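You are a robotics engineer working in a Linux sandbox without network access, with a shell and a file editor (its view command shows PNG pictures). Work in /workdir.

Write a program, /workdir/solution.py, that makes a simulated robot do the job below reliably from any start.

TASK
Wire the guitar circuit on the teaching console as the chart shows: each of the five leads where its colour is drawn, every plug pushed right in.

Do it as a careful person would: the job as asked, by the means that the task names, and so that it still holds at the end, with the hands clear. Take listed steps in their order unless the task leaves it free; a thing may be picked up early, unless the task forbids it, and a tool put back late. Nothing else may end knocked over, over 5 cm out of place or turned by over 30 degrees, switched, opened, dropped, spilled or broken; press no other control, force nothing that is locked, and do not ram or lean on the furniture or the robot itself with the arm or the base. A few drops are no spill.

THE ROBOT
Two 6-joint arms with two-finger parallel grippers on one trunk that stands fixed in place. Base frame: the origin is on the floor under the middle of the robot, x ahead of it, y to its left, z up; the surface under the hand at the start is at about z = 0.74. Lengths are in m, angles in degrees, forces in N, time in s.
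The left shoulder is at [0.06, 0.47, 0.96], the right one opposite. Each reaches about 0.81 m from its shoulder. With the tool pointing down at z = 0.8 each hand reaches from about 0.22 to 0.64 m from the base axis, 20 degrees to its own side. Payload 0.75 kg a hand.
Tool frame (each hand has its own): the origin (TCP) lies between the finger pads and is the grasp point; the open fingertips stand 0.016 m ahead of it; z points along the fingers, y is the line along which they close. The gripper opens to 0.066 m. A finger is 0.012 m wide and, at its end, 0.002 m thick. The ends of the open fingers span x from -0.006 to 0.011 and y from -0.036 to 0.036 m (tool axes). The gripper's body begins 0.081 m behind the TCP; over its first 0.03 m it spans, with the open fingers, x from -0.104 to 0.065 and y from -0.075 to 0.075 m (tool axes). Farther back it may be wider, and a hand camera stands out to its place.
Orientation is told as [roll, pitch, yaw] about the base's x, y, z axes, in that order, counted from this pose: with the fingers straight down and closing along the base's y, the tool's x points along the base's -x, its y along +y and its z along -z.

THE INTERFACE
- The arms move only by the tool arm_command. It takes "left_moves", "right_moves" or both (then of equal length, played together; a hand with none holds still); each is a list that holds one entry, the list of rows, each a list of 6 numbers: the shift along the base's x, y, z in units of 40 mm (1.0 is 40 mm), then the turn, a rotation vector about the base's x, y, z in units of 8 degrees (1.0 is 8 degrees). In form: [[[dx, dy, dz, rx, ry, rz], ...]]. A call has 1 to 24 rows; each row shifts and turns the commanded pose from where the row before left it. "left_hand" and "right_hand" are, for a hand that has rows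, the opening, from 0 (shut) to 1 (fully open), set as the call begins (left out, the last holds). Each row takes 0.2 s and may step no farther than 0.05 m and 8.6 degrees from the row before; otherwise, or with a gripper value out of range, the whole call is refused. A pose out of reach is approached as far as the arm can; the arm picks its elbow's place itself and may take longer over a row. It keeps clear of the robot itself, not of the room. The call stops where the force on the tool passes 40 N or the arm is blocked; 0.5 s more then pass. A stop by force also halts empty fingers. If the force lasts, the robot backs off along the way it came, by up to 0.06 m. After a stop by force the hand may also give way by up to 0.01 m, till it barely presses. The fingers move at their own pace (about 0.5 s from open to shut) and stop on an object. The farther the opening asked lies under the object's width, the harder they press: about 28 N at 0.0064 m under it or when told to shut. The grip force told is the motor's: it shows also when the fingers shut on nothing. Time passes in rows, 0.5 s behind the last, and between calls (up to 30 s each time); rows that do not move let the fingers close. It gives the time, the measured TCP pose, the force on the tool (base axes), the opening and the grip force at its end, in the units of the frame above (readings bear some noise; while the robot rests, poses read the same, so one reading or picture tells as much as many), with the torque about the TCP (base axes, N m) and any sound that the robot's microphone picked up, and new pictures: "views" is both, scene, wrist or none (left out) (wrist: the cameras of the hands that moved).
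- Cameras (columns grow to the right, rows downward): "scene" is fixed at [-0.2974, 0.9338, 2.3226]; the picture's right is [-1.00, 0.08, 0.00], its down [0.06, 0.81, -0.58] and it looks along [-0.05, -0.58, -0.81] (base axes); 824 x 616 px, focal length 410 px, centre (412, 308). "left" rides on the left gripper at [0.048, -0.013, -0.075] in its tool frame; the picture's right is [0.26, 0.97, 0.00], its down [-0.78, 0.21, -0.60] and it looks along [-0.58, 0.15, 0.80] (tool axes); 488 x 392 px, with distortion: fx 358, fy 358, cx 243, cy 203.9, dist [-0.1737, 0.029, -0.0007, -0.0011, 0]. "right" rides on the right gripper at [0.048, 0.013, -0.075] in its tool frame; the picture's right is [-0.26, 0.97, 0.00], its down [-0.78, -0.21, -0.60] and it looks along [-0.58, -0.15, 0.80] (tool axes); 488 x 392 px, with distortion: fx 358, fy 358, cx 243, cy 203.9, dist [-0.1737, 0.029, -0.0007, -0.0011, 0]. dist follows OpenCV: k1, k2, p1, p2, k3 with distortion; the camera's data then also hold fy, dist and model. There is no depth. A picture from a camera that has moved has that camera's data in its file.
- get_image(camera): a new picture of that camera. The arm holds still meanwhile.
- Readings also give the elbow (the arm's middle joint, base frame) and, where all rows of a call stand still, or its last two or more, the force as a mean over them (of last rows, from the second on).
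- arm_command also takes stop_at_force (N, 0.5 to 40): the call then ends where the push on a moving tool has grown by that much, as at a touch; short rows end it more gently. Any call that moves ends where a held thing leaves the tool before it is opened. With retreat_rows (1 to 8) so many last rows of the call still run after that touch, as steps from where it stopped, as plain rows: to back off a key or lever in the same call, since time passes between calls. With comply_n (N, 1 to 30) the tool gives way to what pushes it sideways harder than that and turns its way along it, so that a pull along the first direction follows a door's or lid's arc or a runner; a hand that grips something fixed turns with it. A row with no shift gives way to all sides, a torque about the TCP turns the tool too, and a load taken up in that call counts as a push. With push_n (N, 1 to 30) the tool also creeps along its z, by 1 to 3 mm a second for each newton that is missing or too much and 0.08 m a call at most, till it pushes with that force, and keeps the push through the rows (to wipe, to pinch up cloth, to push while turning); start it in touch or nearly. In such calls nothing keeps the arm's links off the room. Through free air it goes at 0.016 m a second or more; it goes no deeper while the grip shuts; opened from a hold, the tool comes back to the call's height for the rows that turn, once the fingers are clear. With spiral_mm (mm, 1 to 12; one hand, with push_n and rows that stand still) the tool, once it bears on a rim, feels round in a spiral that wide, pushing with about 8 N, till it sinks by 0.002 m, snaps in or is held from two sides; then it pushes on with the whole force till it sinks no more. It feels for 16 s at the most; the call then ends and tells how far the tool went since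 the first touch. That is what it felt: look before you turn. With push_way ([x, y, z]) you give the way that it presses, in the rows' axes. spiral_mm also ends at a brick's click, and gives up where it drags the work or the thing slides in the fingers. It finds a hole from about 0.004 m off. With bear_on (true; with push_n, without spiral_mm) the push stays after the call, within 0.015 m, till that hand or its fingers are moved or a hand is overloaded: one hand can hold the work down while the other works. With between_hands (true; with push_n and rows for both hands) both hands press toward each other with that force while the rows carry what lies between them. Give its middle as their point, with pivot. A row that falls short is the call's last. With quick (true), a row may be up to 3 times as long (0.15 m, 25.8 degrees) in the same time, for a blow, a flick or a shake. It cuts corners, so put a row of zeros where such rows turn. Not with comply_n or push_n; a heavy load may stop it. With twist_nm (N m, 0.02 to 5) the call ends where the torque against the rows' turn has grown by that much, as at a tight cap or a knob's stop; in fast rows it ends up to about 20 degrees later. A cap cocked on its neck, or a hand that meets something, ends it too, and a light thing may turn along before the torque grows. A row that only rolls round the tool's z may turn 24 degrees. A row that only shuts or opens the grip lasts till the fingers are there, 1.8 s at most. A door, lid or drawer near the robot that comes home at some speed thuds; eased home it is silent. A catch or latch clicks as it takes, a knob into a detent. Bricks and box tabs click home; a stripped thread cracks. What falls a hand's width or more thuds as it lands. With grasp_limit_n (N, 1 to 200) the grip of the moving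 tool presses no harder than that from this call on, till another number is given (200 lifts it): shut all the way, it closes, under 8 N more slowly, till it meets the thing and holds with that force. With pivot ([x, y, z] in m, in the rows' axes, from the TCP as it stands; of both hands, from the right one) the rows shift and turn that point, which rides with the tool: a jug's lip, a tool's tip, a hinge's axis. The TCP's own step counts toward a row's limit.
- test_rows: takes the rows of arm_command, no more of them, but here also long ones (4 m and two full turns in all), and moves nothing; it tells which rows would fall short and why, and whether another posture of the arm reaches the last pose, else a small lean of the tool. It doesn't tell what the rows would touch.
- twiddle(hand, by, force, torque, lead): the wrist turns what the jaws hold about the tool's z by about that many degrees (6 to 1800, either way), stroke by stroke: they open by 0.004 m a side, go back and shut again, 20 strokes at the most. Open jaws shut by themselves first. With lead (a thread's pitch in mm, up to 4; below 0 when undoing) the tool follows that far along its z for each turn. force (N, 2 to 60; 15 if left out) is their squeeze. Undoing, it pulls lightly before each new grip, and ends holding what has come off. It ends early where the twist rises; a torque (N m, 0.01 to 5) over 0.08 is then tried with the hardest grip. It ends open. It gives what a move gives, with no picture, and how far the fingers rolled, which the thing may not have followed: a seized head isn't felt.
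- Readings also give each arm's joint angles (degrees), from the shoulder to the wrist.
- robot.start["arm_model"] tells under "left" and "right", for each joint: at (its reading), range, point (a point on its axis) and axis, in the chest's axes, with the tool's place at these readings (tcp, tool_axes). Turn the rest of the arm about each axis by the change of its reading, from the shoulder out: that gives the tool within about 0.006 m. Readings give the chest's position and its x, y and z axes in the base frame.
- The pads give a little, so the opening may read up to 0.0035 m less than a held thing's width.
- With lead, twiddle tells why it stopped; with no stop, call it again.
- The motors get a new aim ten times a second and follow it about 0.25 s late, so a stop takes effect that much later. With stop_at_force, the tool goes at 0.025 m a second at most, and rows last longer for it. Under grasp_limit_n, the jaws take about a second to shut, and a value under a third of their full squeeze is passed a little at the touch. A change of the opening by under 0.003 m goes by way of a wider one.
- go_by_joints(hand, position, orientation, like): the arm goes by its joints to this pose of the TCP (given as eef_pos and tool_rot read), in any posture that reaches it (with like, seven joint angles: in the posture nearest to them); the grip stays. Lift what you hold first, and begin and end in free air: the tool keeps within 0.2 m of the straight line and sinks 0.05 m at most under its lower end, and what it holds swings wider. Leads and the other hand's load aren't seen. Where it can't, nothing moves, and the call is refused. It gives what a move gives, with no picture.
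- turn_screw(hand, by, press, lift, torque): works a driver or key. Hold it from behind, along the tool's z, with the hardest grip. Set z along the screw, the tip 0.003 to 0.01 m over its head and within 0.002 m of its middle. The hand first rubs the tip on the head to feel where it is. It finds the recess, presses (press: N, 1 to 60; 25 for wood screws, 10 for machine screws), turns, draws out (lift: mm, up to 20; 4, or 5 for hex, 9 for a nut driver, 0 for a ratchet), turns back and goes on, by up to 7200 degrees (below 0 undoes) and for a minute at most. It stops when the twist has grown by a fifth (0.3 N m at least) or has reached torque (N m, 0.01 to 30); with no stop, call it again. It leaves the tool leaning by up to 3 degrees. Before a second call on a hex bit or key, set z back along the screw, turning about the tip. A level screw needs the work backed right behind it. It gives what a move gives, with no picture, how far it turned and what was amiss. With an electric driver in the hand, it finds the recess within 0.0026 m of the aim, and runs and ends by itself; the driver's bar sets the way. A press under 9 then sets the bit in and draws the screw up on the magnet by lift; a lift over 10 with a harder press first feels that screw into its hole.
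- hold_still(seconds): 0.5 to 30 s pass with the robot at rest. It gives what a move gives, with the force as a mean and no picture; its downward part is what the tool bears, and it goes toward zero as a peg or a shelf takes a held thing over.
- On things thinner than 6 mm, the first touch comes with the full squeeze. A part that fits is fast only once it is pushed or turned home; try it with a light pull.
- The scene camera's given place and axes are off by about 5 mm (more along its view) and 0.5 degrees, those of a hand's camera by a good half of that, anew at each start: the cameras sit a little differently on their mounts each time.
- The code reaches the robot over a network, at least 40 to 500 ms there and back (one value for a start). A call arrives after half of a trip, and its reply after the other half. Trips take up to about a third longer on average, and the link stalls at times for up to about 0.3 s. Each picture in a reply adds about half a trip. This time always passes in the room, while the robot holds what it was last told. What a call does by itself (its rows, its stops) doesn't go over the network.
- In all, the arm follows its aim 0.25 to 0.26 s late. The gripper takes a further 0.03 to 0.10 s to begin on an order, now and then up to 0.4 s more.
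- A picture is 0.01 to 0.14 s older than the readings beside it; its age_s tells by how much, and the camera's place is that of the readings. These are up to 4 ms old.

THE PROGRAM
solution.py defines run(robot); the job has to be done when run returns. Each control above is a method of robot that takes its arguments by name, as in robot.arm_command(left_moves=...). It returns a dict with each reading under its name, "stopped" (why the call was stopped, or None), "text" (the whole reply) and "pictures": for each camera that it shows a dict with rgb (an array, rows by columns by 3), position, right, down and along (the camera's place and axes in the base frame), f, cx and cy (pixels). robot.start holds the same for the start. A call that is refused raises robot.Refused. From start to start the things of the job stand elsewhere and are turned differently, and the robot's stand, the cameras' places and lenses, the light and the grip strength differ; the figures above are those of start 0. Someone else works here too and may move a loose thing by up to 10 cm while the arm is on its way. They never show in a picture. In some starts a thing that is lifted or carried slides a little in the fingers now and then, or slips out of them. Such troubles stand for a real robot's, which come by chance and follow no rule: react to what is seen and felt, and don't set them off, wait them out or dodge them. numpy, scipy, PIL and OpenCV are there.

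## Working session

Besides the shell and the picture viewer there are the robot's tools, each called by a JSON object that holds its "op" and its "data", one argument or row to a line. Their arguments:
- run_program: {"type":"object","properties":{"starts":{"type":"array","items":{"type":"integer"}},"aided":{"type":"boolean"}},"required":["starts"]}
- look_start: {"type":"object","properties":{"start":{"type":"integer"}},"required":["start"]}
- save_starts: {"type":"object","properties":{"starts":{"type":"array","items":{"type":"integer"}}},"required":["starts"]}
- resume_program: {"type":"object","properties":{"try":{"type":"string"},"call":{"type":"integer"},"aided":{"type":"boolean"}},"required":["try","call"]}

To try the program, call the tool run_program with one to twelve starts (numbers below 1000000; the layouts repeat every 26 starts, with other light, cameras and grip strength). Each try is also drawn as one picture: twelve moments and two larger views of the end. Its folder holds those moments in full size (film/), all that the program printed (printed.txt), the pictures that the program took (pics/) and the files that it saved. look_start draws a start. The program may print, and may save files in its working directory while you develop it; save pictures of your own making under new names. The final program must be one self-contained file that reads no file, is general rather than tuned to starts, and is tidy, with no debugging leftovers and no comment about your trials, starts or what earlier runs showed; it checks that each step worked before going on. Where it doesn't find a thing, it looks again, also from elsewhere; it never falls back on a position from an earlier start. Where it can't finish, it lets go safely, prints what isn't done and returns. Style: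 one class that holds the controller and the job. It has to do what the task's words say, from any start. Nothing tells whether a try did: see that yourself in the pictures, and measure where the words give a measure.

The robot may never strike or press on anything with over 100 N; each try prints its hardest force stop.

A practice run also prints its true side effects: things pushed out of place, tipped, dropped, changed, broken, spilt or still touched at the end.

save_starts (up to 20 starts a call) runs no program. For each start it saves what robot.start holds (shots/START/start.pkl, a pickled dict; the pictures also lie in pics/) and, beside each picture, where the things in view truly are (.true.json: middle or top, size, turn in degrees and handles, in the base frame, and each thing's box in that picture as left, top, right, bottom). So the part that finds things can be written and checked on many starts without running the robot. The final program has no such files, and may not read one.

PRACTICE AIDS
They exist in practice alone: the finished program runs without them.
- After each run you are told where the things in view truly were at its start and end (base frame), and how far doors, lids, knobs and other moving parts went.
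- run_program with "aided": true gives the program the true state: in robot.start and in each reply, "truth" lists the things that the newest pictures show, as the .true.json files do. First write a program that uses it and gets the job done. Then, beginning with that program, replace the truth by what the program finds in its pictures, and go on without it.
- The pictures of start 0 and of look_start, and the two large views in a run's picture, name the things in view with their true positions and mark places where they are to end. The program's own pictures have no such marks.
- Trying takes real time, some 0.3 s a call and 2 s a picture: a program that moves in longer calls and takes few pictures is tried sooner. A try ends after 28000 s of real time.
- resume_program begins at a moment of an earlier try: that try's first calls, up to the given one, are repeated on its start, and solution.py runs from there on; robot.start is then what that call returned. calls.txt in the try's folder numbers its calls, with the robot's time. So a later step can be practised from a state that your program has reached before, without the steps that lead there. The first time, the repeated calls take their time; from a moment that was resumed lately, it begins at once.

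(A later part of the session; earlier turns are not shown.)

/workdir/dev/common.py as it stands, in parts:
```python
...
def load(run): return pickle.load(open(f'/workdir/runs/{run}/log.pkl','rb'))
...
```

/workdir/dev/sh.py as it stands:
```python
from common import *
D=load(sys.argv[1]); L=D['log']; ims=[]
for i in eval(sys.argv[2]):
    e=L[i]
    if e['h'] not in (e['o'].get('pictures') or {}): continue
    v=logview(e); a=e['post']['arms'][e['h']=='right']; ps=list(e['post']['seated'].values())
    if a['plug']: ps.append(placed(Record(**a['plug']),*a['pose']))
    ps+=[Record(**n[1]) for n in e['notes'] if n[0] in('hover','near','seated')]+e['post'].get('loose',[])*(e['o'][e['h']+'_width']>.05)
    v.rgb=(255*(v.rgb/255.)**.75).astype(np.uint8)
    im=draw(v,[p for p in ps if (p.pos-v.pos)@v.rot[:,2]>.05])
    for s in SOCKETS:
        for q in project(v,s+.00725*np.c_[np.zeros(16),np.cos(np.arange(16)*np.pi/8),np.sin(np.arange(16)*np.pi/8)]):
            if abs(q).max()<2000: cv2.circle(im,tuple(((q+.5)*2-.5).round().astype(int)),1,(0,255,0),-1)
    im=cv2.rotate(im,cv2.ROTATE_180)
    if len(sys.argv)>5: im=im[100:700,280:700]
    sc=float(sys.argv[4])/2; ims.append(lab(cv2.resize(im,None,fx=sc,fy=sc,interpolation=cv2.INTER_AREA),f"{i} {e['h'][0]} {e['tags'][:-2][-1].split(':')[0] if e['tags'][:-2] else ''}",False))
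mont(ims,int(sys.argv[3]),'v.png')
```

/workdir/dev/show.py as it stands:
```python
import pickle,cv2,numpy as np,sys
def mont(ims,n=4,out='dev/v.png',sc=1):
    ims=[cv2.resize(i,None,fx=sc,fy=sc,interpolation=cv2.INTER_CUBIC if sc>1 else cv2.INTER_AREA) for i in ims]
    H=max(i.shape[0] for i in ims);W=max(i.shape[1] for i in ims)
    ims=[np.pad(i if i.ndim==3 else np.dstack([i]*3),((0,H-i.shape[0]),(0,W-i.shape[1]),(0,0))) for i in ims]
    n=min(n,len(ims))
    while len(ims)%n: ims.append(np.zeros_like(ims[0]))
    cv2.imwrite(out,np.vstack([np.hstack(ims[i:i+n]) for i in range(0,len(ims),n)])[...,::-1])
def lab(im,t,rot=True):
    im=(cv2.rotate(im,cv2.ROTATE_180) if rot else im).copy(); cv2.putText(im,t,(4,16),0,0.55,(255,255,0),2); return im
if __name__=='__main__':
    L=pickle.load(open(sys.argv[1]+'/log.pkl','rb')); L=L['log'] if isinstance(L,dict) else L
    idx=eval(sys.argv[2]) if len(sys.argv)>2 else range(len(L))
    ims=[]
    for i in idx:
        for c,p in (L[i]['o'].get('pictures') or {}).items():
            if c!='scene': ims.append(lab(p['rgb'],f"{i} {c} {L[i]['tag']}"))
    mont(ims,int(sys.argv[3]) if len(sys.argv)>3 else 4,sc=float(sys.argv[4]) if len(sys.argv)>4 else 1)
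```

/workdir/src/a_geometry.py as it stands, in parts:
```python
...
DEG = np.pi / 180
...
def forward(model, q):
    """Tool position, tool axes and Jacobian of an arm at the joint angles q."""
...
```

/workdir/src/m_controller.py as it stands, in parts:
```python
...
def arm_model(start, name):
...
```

```bash
cd /workdir/dev; python3 sh.py 020_start0 "[62,63,64,65,69]" 3 1.3; python3 - <<'E'
from common import *
L=load('020_start0')['log']
for i in (65,66,67,68,69):
    e=L[i]; print(i,e['post']['arms'][1]['pose'][0]*1e3,e['o']['right_grasp_force'],[l for l in e['o']['text'].split('\n') if not l.startswith(('time','left_','right_','chest'))],[(t['centre'],t['tilt'],t['foot_top_z']) for t in e['o'].get('truth',[]) if t['name']=='green plug'])
E
```

```text
65 [-131.24 -251.92   34.08] 0.1 ["right joints allow a turn about the tool's z of: [60.0, -290.0]"] [([0.442, -0.164, 0.746], 90, [0.74, 0.753]), ([0.424, -0.215, 0.746], 90, [0.74, 0.753])]
66 [-125.7  -250.47   20.2 ] 2.0 ["right joints allow a turn about the tool's z of: [60.0, -290.0]"] [([0.442, -0.164, 0.746], 90, [0.74, 0.753]), ([0.424, -0.215, 0.746], 90, [0.74, 0.753])]
67 [-124.16 -249.     20.32] 0.7 ["right joints allow a turn about the tool's z of: [60.0, -290.0]"] [([0.442, -0.164, 0.746], 90, [0.74, 0.753]), ([0.424, -0.215, 0.746], 90, [0.74, 0.753])]
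68 [-123.31 -249.51   20.73] 28.0 ["right joints allow a turn about the tool's z of: [60.0, -290.0]"] [([0.442, -0.164, 0.746], 90, [0.74, 0.753]), ([0.426, -0.212, 0.746], 90, [0.74, 0.753])]
69 [-123.25 -250.8    71.17] 21.3 ["right joints allow a turn about the tool's z of: [70.0, -280.0]"] [([0.442, -0.164, 0.746], 90, [0.74, 0.753]), ([0.428, -0.214, 0.755], 96, [0.745, 0.765])]
```

View /workdir/dev/v.png

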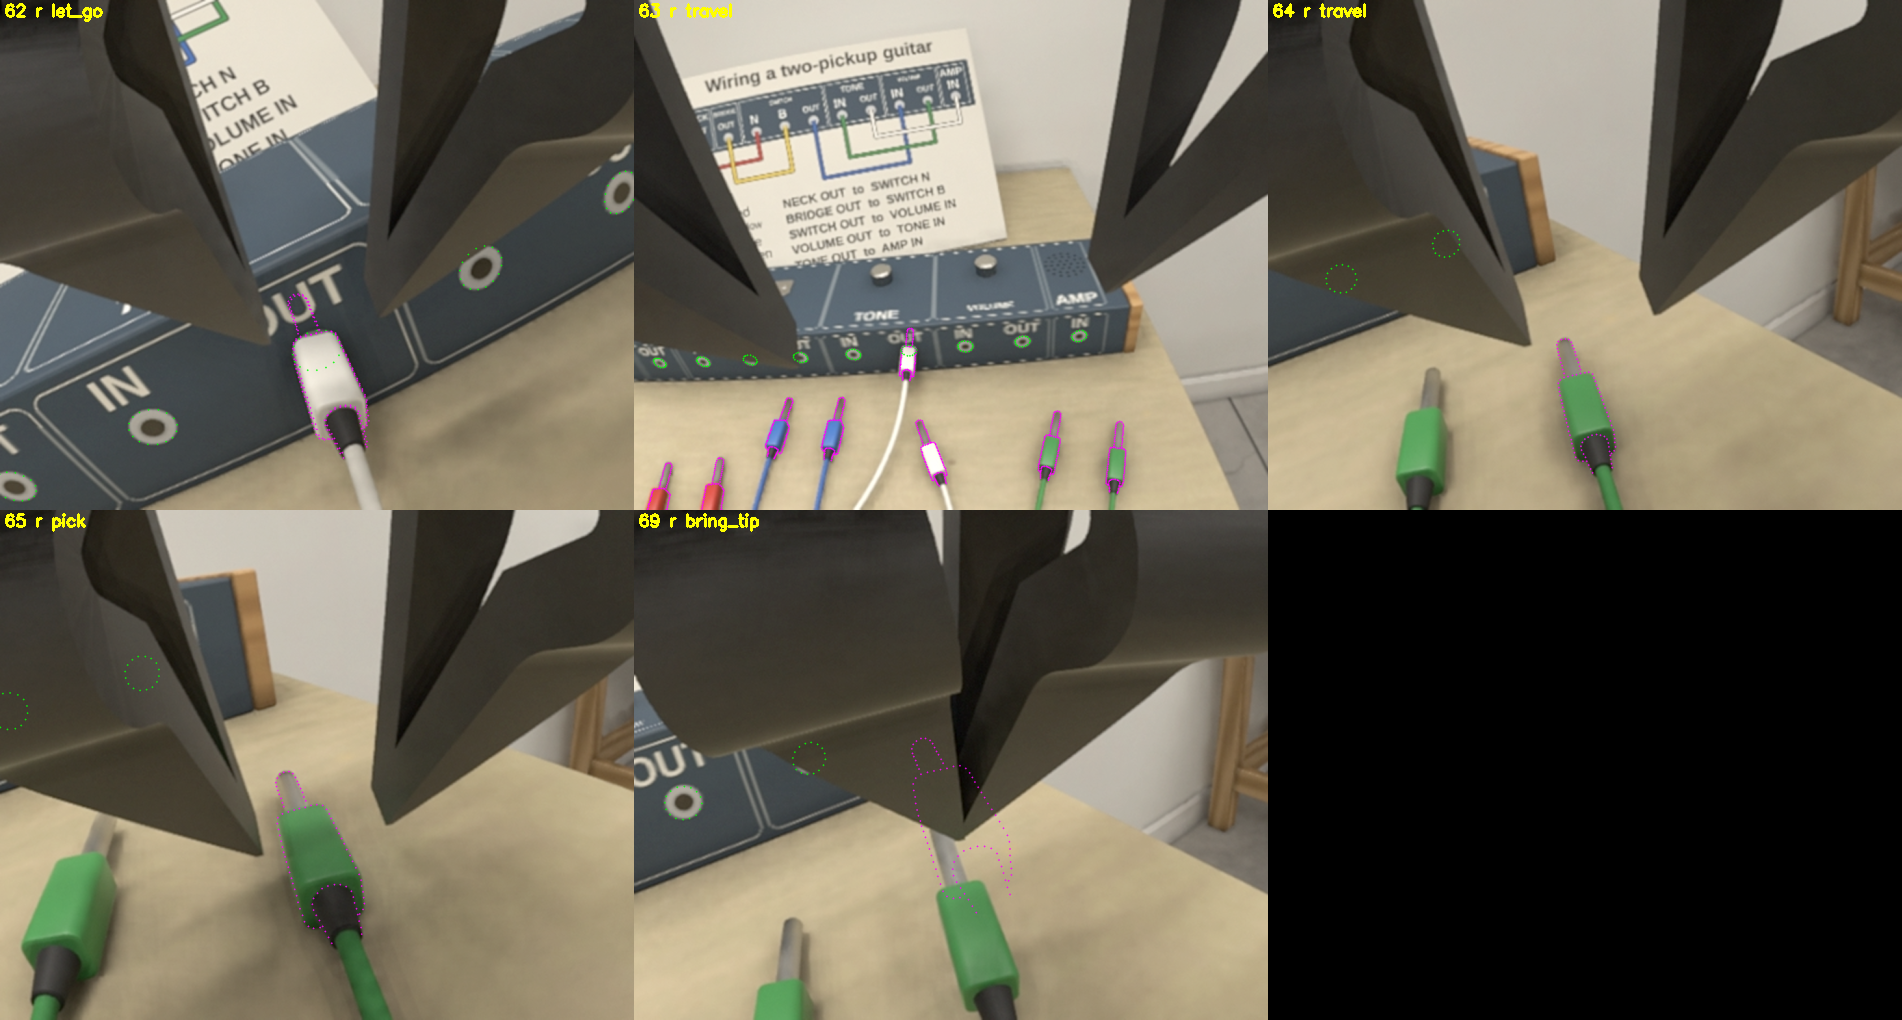

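```bash
cd /workdir/dev; cat > jq.py <<'E'
from common import *
D=load(sys.argv[1]); L=D['log']
f=lambda v:' '.join(f'{x:5.2f}' for x in v)
for i in eval(sys.argv[2]):
    e=L[i]; k=e['h']=='right'; a=e['post']['arms'][k]; b=L[i-1]['post']['arms'][k]; M=arm_model(D['start'],e['h'])
    tau=forward(M,a['q'])[2].T@np.r_[e['o'][e['h']+'_force'],e['o'][e['h']+'_moment']]
    print(f'{i:3d} daim',f((a['aim']-b['aim'])/DEG),'| dq',f((a['q']-b['q'])/DEG),'| lead',f((a['aim']-a['q'])/DEG),'| sl',f(a['slack'][[0,1,2,4]]) if len(sys.argv)<4 else f(-tau))
E
python3 jq.py 020_start0 "range(13,27)"; python3 jq.py 020_start0 "range(44,61)" t | cut -c1-4,84-200
```

```text
 13 daim -0.73  1.17 -1.69  0.29 -0.37 -1.27 | dq -0.92  1.13 -1.60  0.71 -0.38 -1.89 | lead  0.09  0.96 -2.08  0.25  1.13 -0.01 | sl -1.00  1.00 -1.00 -1.00
 14 daim -0.22  0.85 -1.46 -0.41  0.92 -0.02 | dq -0.30  0.90 -1.46 -0.18  0.73 -0.06 | lead  0.17  0.92 -2.08  0.01  1.33  0.03 | sl -1.00  1.00 -1.00  1.00
 15 daim -0.04  0.07 -0.09 -0.24 -0.54 -0.11 | dq -0.03 -0.01 -0.02 -1.15 -0.24  0.53 | lead  0.16  1.00 -2.15  0.93  1.03 -0.61 | sl -1.00  1.00 -1.00 -1.00
 16 daim -0.17  0.25 -0.50  1.35  0.47 -1.13 | dq -0.08  0.24 -0.50  1.83  0.22 -1.54 | lead  0.07  1.00 -2.15  0.45  1.28 -0.19 | sl -1.00  1.00 -1.00  1.00
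 17 daim -0.05  0.06 -0.05 -0.63 -0.27  0.54 | dq -0.10 -0.01  0.02  0.07 -0.05 -0.14 | lead  0.11  1.08 -2.23 -0.25  1.06  0.49 | sl -0.54  1.00 -1.00 -0.47
 18 daim -0.06  0.14 -0.21 -0.51  0.18  0.43 | dq -0.02  0.05 -0.05 -1.51 -0.11  1.20 | lead  0.07  1.17 -2.39  0.75  1.35 -0.28 | sl -0.93  1.00 -1.00  1.00
 19 daim -0.20  0.26 -0.57  1.42  0.29 -1.35 | dq -0.21  0.29 -0.46  1.96  0.16 -1.63 | lead  0.09  1.14 -2.50  0.22  1.48 -0.00 | sl -1.00  1.00 -1.00  1.00
 20 daim  0.16  0.02 -0.11 -0.72  0.09  0.48 | dq  0.02  0.01  0.03 -1.63 -0.03  1.34 | lead  0.24  1.15 -2.64  1.12  1.60 -0.86 | sl  0.63  1.00 -1.00  1.00
 21 daim -0.32  0.19 -0.57  1.42  0.26 -1.55 | dq -0.09  0.21 -0.78  1.77  0.36 -1.63 | lead  0.01  1.13 -2.43  0.78  1.50 -0.78 | sl -1.00  1.00 -1.00  1.00
 22 daim -0.04  0.10 -0.12 -0.32  0.10 -0.00 | dq  0.01  0.03 -0.12 -0.28  0.30 -0.08 | lead -0.04  1.21 -2.43  0.74  1.30 -0.71 | sl -1.00  1.00 -1.00  1.00
 23 daim -0.14  0.10 -0.09  0.21 -0.48 -0.19 | dq -0.07  0.07 -0.01 -0.25 -0.36  0.39 | lead -0.11  1.23 -2.50  1.20  1.18 -1.29 | sl -1.00  1.00 -1.00 -1.00
 24 daim -0.22  0.27 -0.58  0.76  0.66 -1.03 | dq -0.29  0.06 -0.25  1.41  0.22 -2.02 | lead -0.04  1.44 -2.83  0.55  1.62 -0.30 | sl -1.00  1.00 -1.00  1.00
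 25 daim -0.03  0.29 -0.42 -0.62  0.11  0.89 | dq -0.04  0.32 -0.41 -0.57  0.07  0.73 | lead -0.04  1.41 -2.84  0.50  1.66 -0.14 | sl -0.93  1.00 -1.00  1.00
 26 daim -0.17  0.22 -0.46  0.38  0.14 -0.41 | dq -0.21  0.25 -0.60  0.59  0.23 -0.57 | lead -0.00  1.38 -2.70  0.29  1.58  0.02 | sl -1.00  1.00 -1.00  1.00
 44 59 | lead -1.30  0.96 -2.80 -0.49  0.90 -0.05 | sl -3.02 -1.71 -5.42 -0.84 -2.66  0.03
 45 44 | lead -1.46  1.01 -2.98 -0.67  1.06 -0.01 | sl -4.89 -0.81 -4.84 -1.04 -2.29  0.01
 46 52 | lead -1.54  1.06 -3.30 -1.03  1.33  0.35 | sl -4.31 -1.53 -5.67 -1.04 -2.67  0.01
 47 42 | lead  0.04  1.33 -2.48 -0.31  1.29  0.45 | sl  0.34  0.84 -2.46 -0.04 -1.70 -0.00
 48 59 | lead -0.04  1.52 -2.73 -0.67  1.12  0.58 | sl -0.70  0.35 -3.69 -0.29 -2.24  0.03
 49 19 | lead  0.18  1.67 -2.98 -0.76  0.75  0.75 | sl -0.64  1.31 -4.78 -0.38 -3.31  0.00
 50 01 | lead -0.11  1.08 -1.79 -0.90  0.10  0.76 | sl -1.19  4.00 -0.20 -0.18 -1.15 -0.06
 51 01 | lead -0.31  0.78 -1.49 -0.94  0.69  0.77 | sl -1.99  5.32  2.67 -0.07  0.58 -0.05
 52 05 | lead -0.04  1.32 -2.55 -0.74  1.17  0.72 | sl -0.47  2.02 -1.86 -0.23 -1.51 -0.04
 53 59 | lead -0.12  1.98 -2.68 -0.59  0.70  0.61 | sl -1.30  3.12 -1.94 -0.31 -1.91  0.02
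 54 41 | lead -0.07  1.30 -2.50 -0.65  1.10  0.54 | sl -0.43  1.51 -2.66 -0.23 -1.90 -0.00
 55 96 | lead -0.02  0.21 -2.17 -0.69  1.37  0.71 | sl  0.26 -3.21 -2.94 -0.25 -1.05  0.04
 56 76 | lead  0.05 -0.42 -1.97 -0.84  1.53  1.00 | sl  0.36 -4.15 -2.60 -0.14 -0.63  0.10
 57 58 | lead -0.07  1.15 -1.91 -1.14  0.17  0.67 | sl -1.28  0.81 -2.20 -0.40 -1.70 -0.08
 58 52 | lead -0.43  1.74 -3.11 -0.62  0.62  0.06 | sl -0.53  1.17 -5.74 -0.49 -3.89 -0.03
 59 72 | lead -0.13  1.05 -1.87 -0.80  0.31  0.47 | sl -1.39  5.86  1.24 -0.07 -0.63 -0.04
 60 47 | lead  0.02  0.96 -1.87 -0.56  0.84  0.46 | sl -1.42  5.38  2.60 -0.04  0.41 -0.08
```

```bash
cd /workdir/dev; cat > k3.py <<'E'
from common import *
from scipy.optimize import least_squares
D=load('020_start0'); L=D['log']; M=arm_model(D['start'],'right')
X=[];F=[];P=[]
for i in range(30,61):
    a=L[i]['post']['arms'][1]; X.append((forward(M,a['aim'])[0]-forward(M,a['q'])[0])*1e3); F.append(L[i]['o']['right_force']); P.append(forward(M,a['aim'])[0]*1e3)
X=np.array(X);F=np.array(F);P=np.array(P)
for x,f in list(zip(X,F))[::2]: print(x.round(1),f)
A=np.c_[X,np.ones(len(X))]; Kc=np.linalg.lstsq(A,-F,rcond=None)[0]; print('K lag',Kc[:3].T,'\nC',np.linalg.inv(Kc[:3].T),np.std(A@Kc+F,0))
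A=np.c_[P,np.ones(len(X))][14:]; Kc=np.linalg.lstsq(A,-F[14:],rcond=None)[0]; print('K cmd',Kc[:3].T,'\nC',np.linalg.inv(Kc[:3].T),np.std(A@Kc+F[14:],0))
J=forward(M,a['q'])[2]
for K in ([170,190,265,20,40,11],[170,150,100,20,40,11]):
    C6=J@np.diag(1/np.array(K))@J.T; print('model',C6[:3,:3]*1e3,'\nclamped',np.linalg.inv(np.linalg.inv(C6)[:3,:3])*1e3)
E
python3 k3.py
```

```text
[ 8.5  1.9 -0.7] [-11.2  -8.7   4.6]
[8.7 1.  0.8] [-6.2 -3.   1.5]
[10.1  1.2  1.1] [-10.9  -7.2   4.1]
[13.4  0.1  2.9] [-14.8  -9.6   2.9]
[16.  -3.2  4.7] [-12.7  -3.    3. ]
[18.6 -2.6  6.6] [-13.9  -4.1   1.3]
[18.2 -3.6  6.4] [-18.8 -10.    1.5]
[18.1 -4.8  6.2] [-18.2 -10.5   2.9]
[21.8 -6.8  8. ] [-21.1 -10.4   3.5]
[ 7.1  3.4 -0.8] [-14.1 -11.7   5.2]
[ 6.5  2.8 -0.2] [-9.5 -5.9  9.8]
[6.9 2.9 0.2] [-10.8  -9.1   6.9]
[6.9 2.8 0.2] [-12.5 -10.8   6.7]
[ 7.2  3.8 15.3] [-0.3 -1.5 -6.4]
[11.5  2.6 -0.1] [-22.4 -19.7   9.9]
[4.8 2.6 0.3] [-3.   0.6  9.4]
K lag [[ 1.99  1.65 -0.8 ]
 [ 1.65  2.18 -0.59]
 [ 0.02  0.23  0.82]] 
C [[ 1.48 -1.18  0.59]
 [-1.05  1.27 -0.11]
 [ 0.27 -0.34  1.24]] [2.34 2.68 2.33]
K cmd [[ 2.46  1.87 -0.66]
 [ 2.08  2.33 -0.4 ]
 [-0.3  -0.08  0.9 ]] 
C [[ 1.41 -1.11  0.53]
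 [-1.19  1.37 -0.25]
 [ 0.37 -0.25  1.27]] [1.75 2.48 2.07]
model [[ 1.79 -0.83  0.98]
 [-0.83  2.37  1.02]
 [ 0.98  1.02  2.84]] 
clamped [[ 0.71 -0.61  0.  ]
 [-0.61  0.66  0.12]
 [ 0.    0.12  1.25]]
model [[ 2.1  -0.49  1.57]
 [-0.49  2.73  1.65]
 [ 1.57  1.65  4.21]] 
clamped [[ 0.74 -0.57  0.04]
 [-0.57  0.73  0.19]
 [ 0.04  0.19  1.53]]
```

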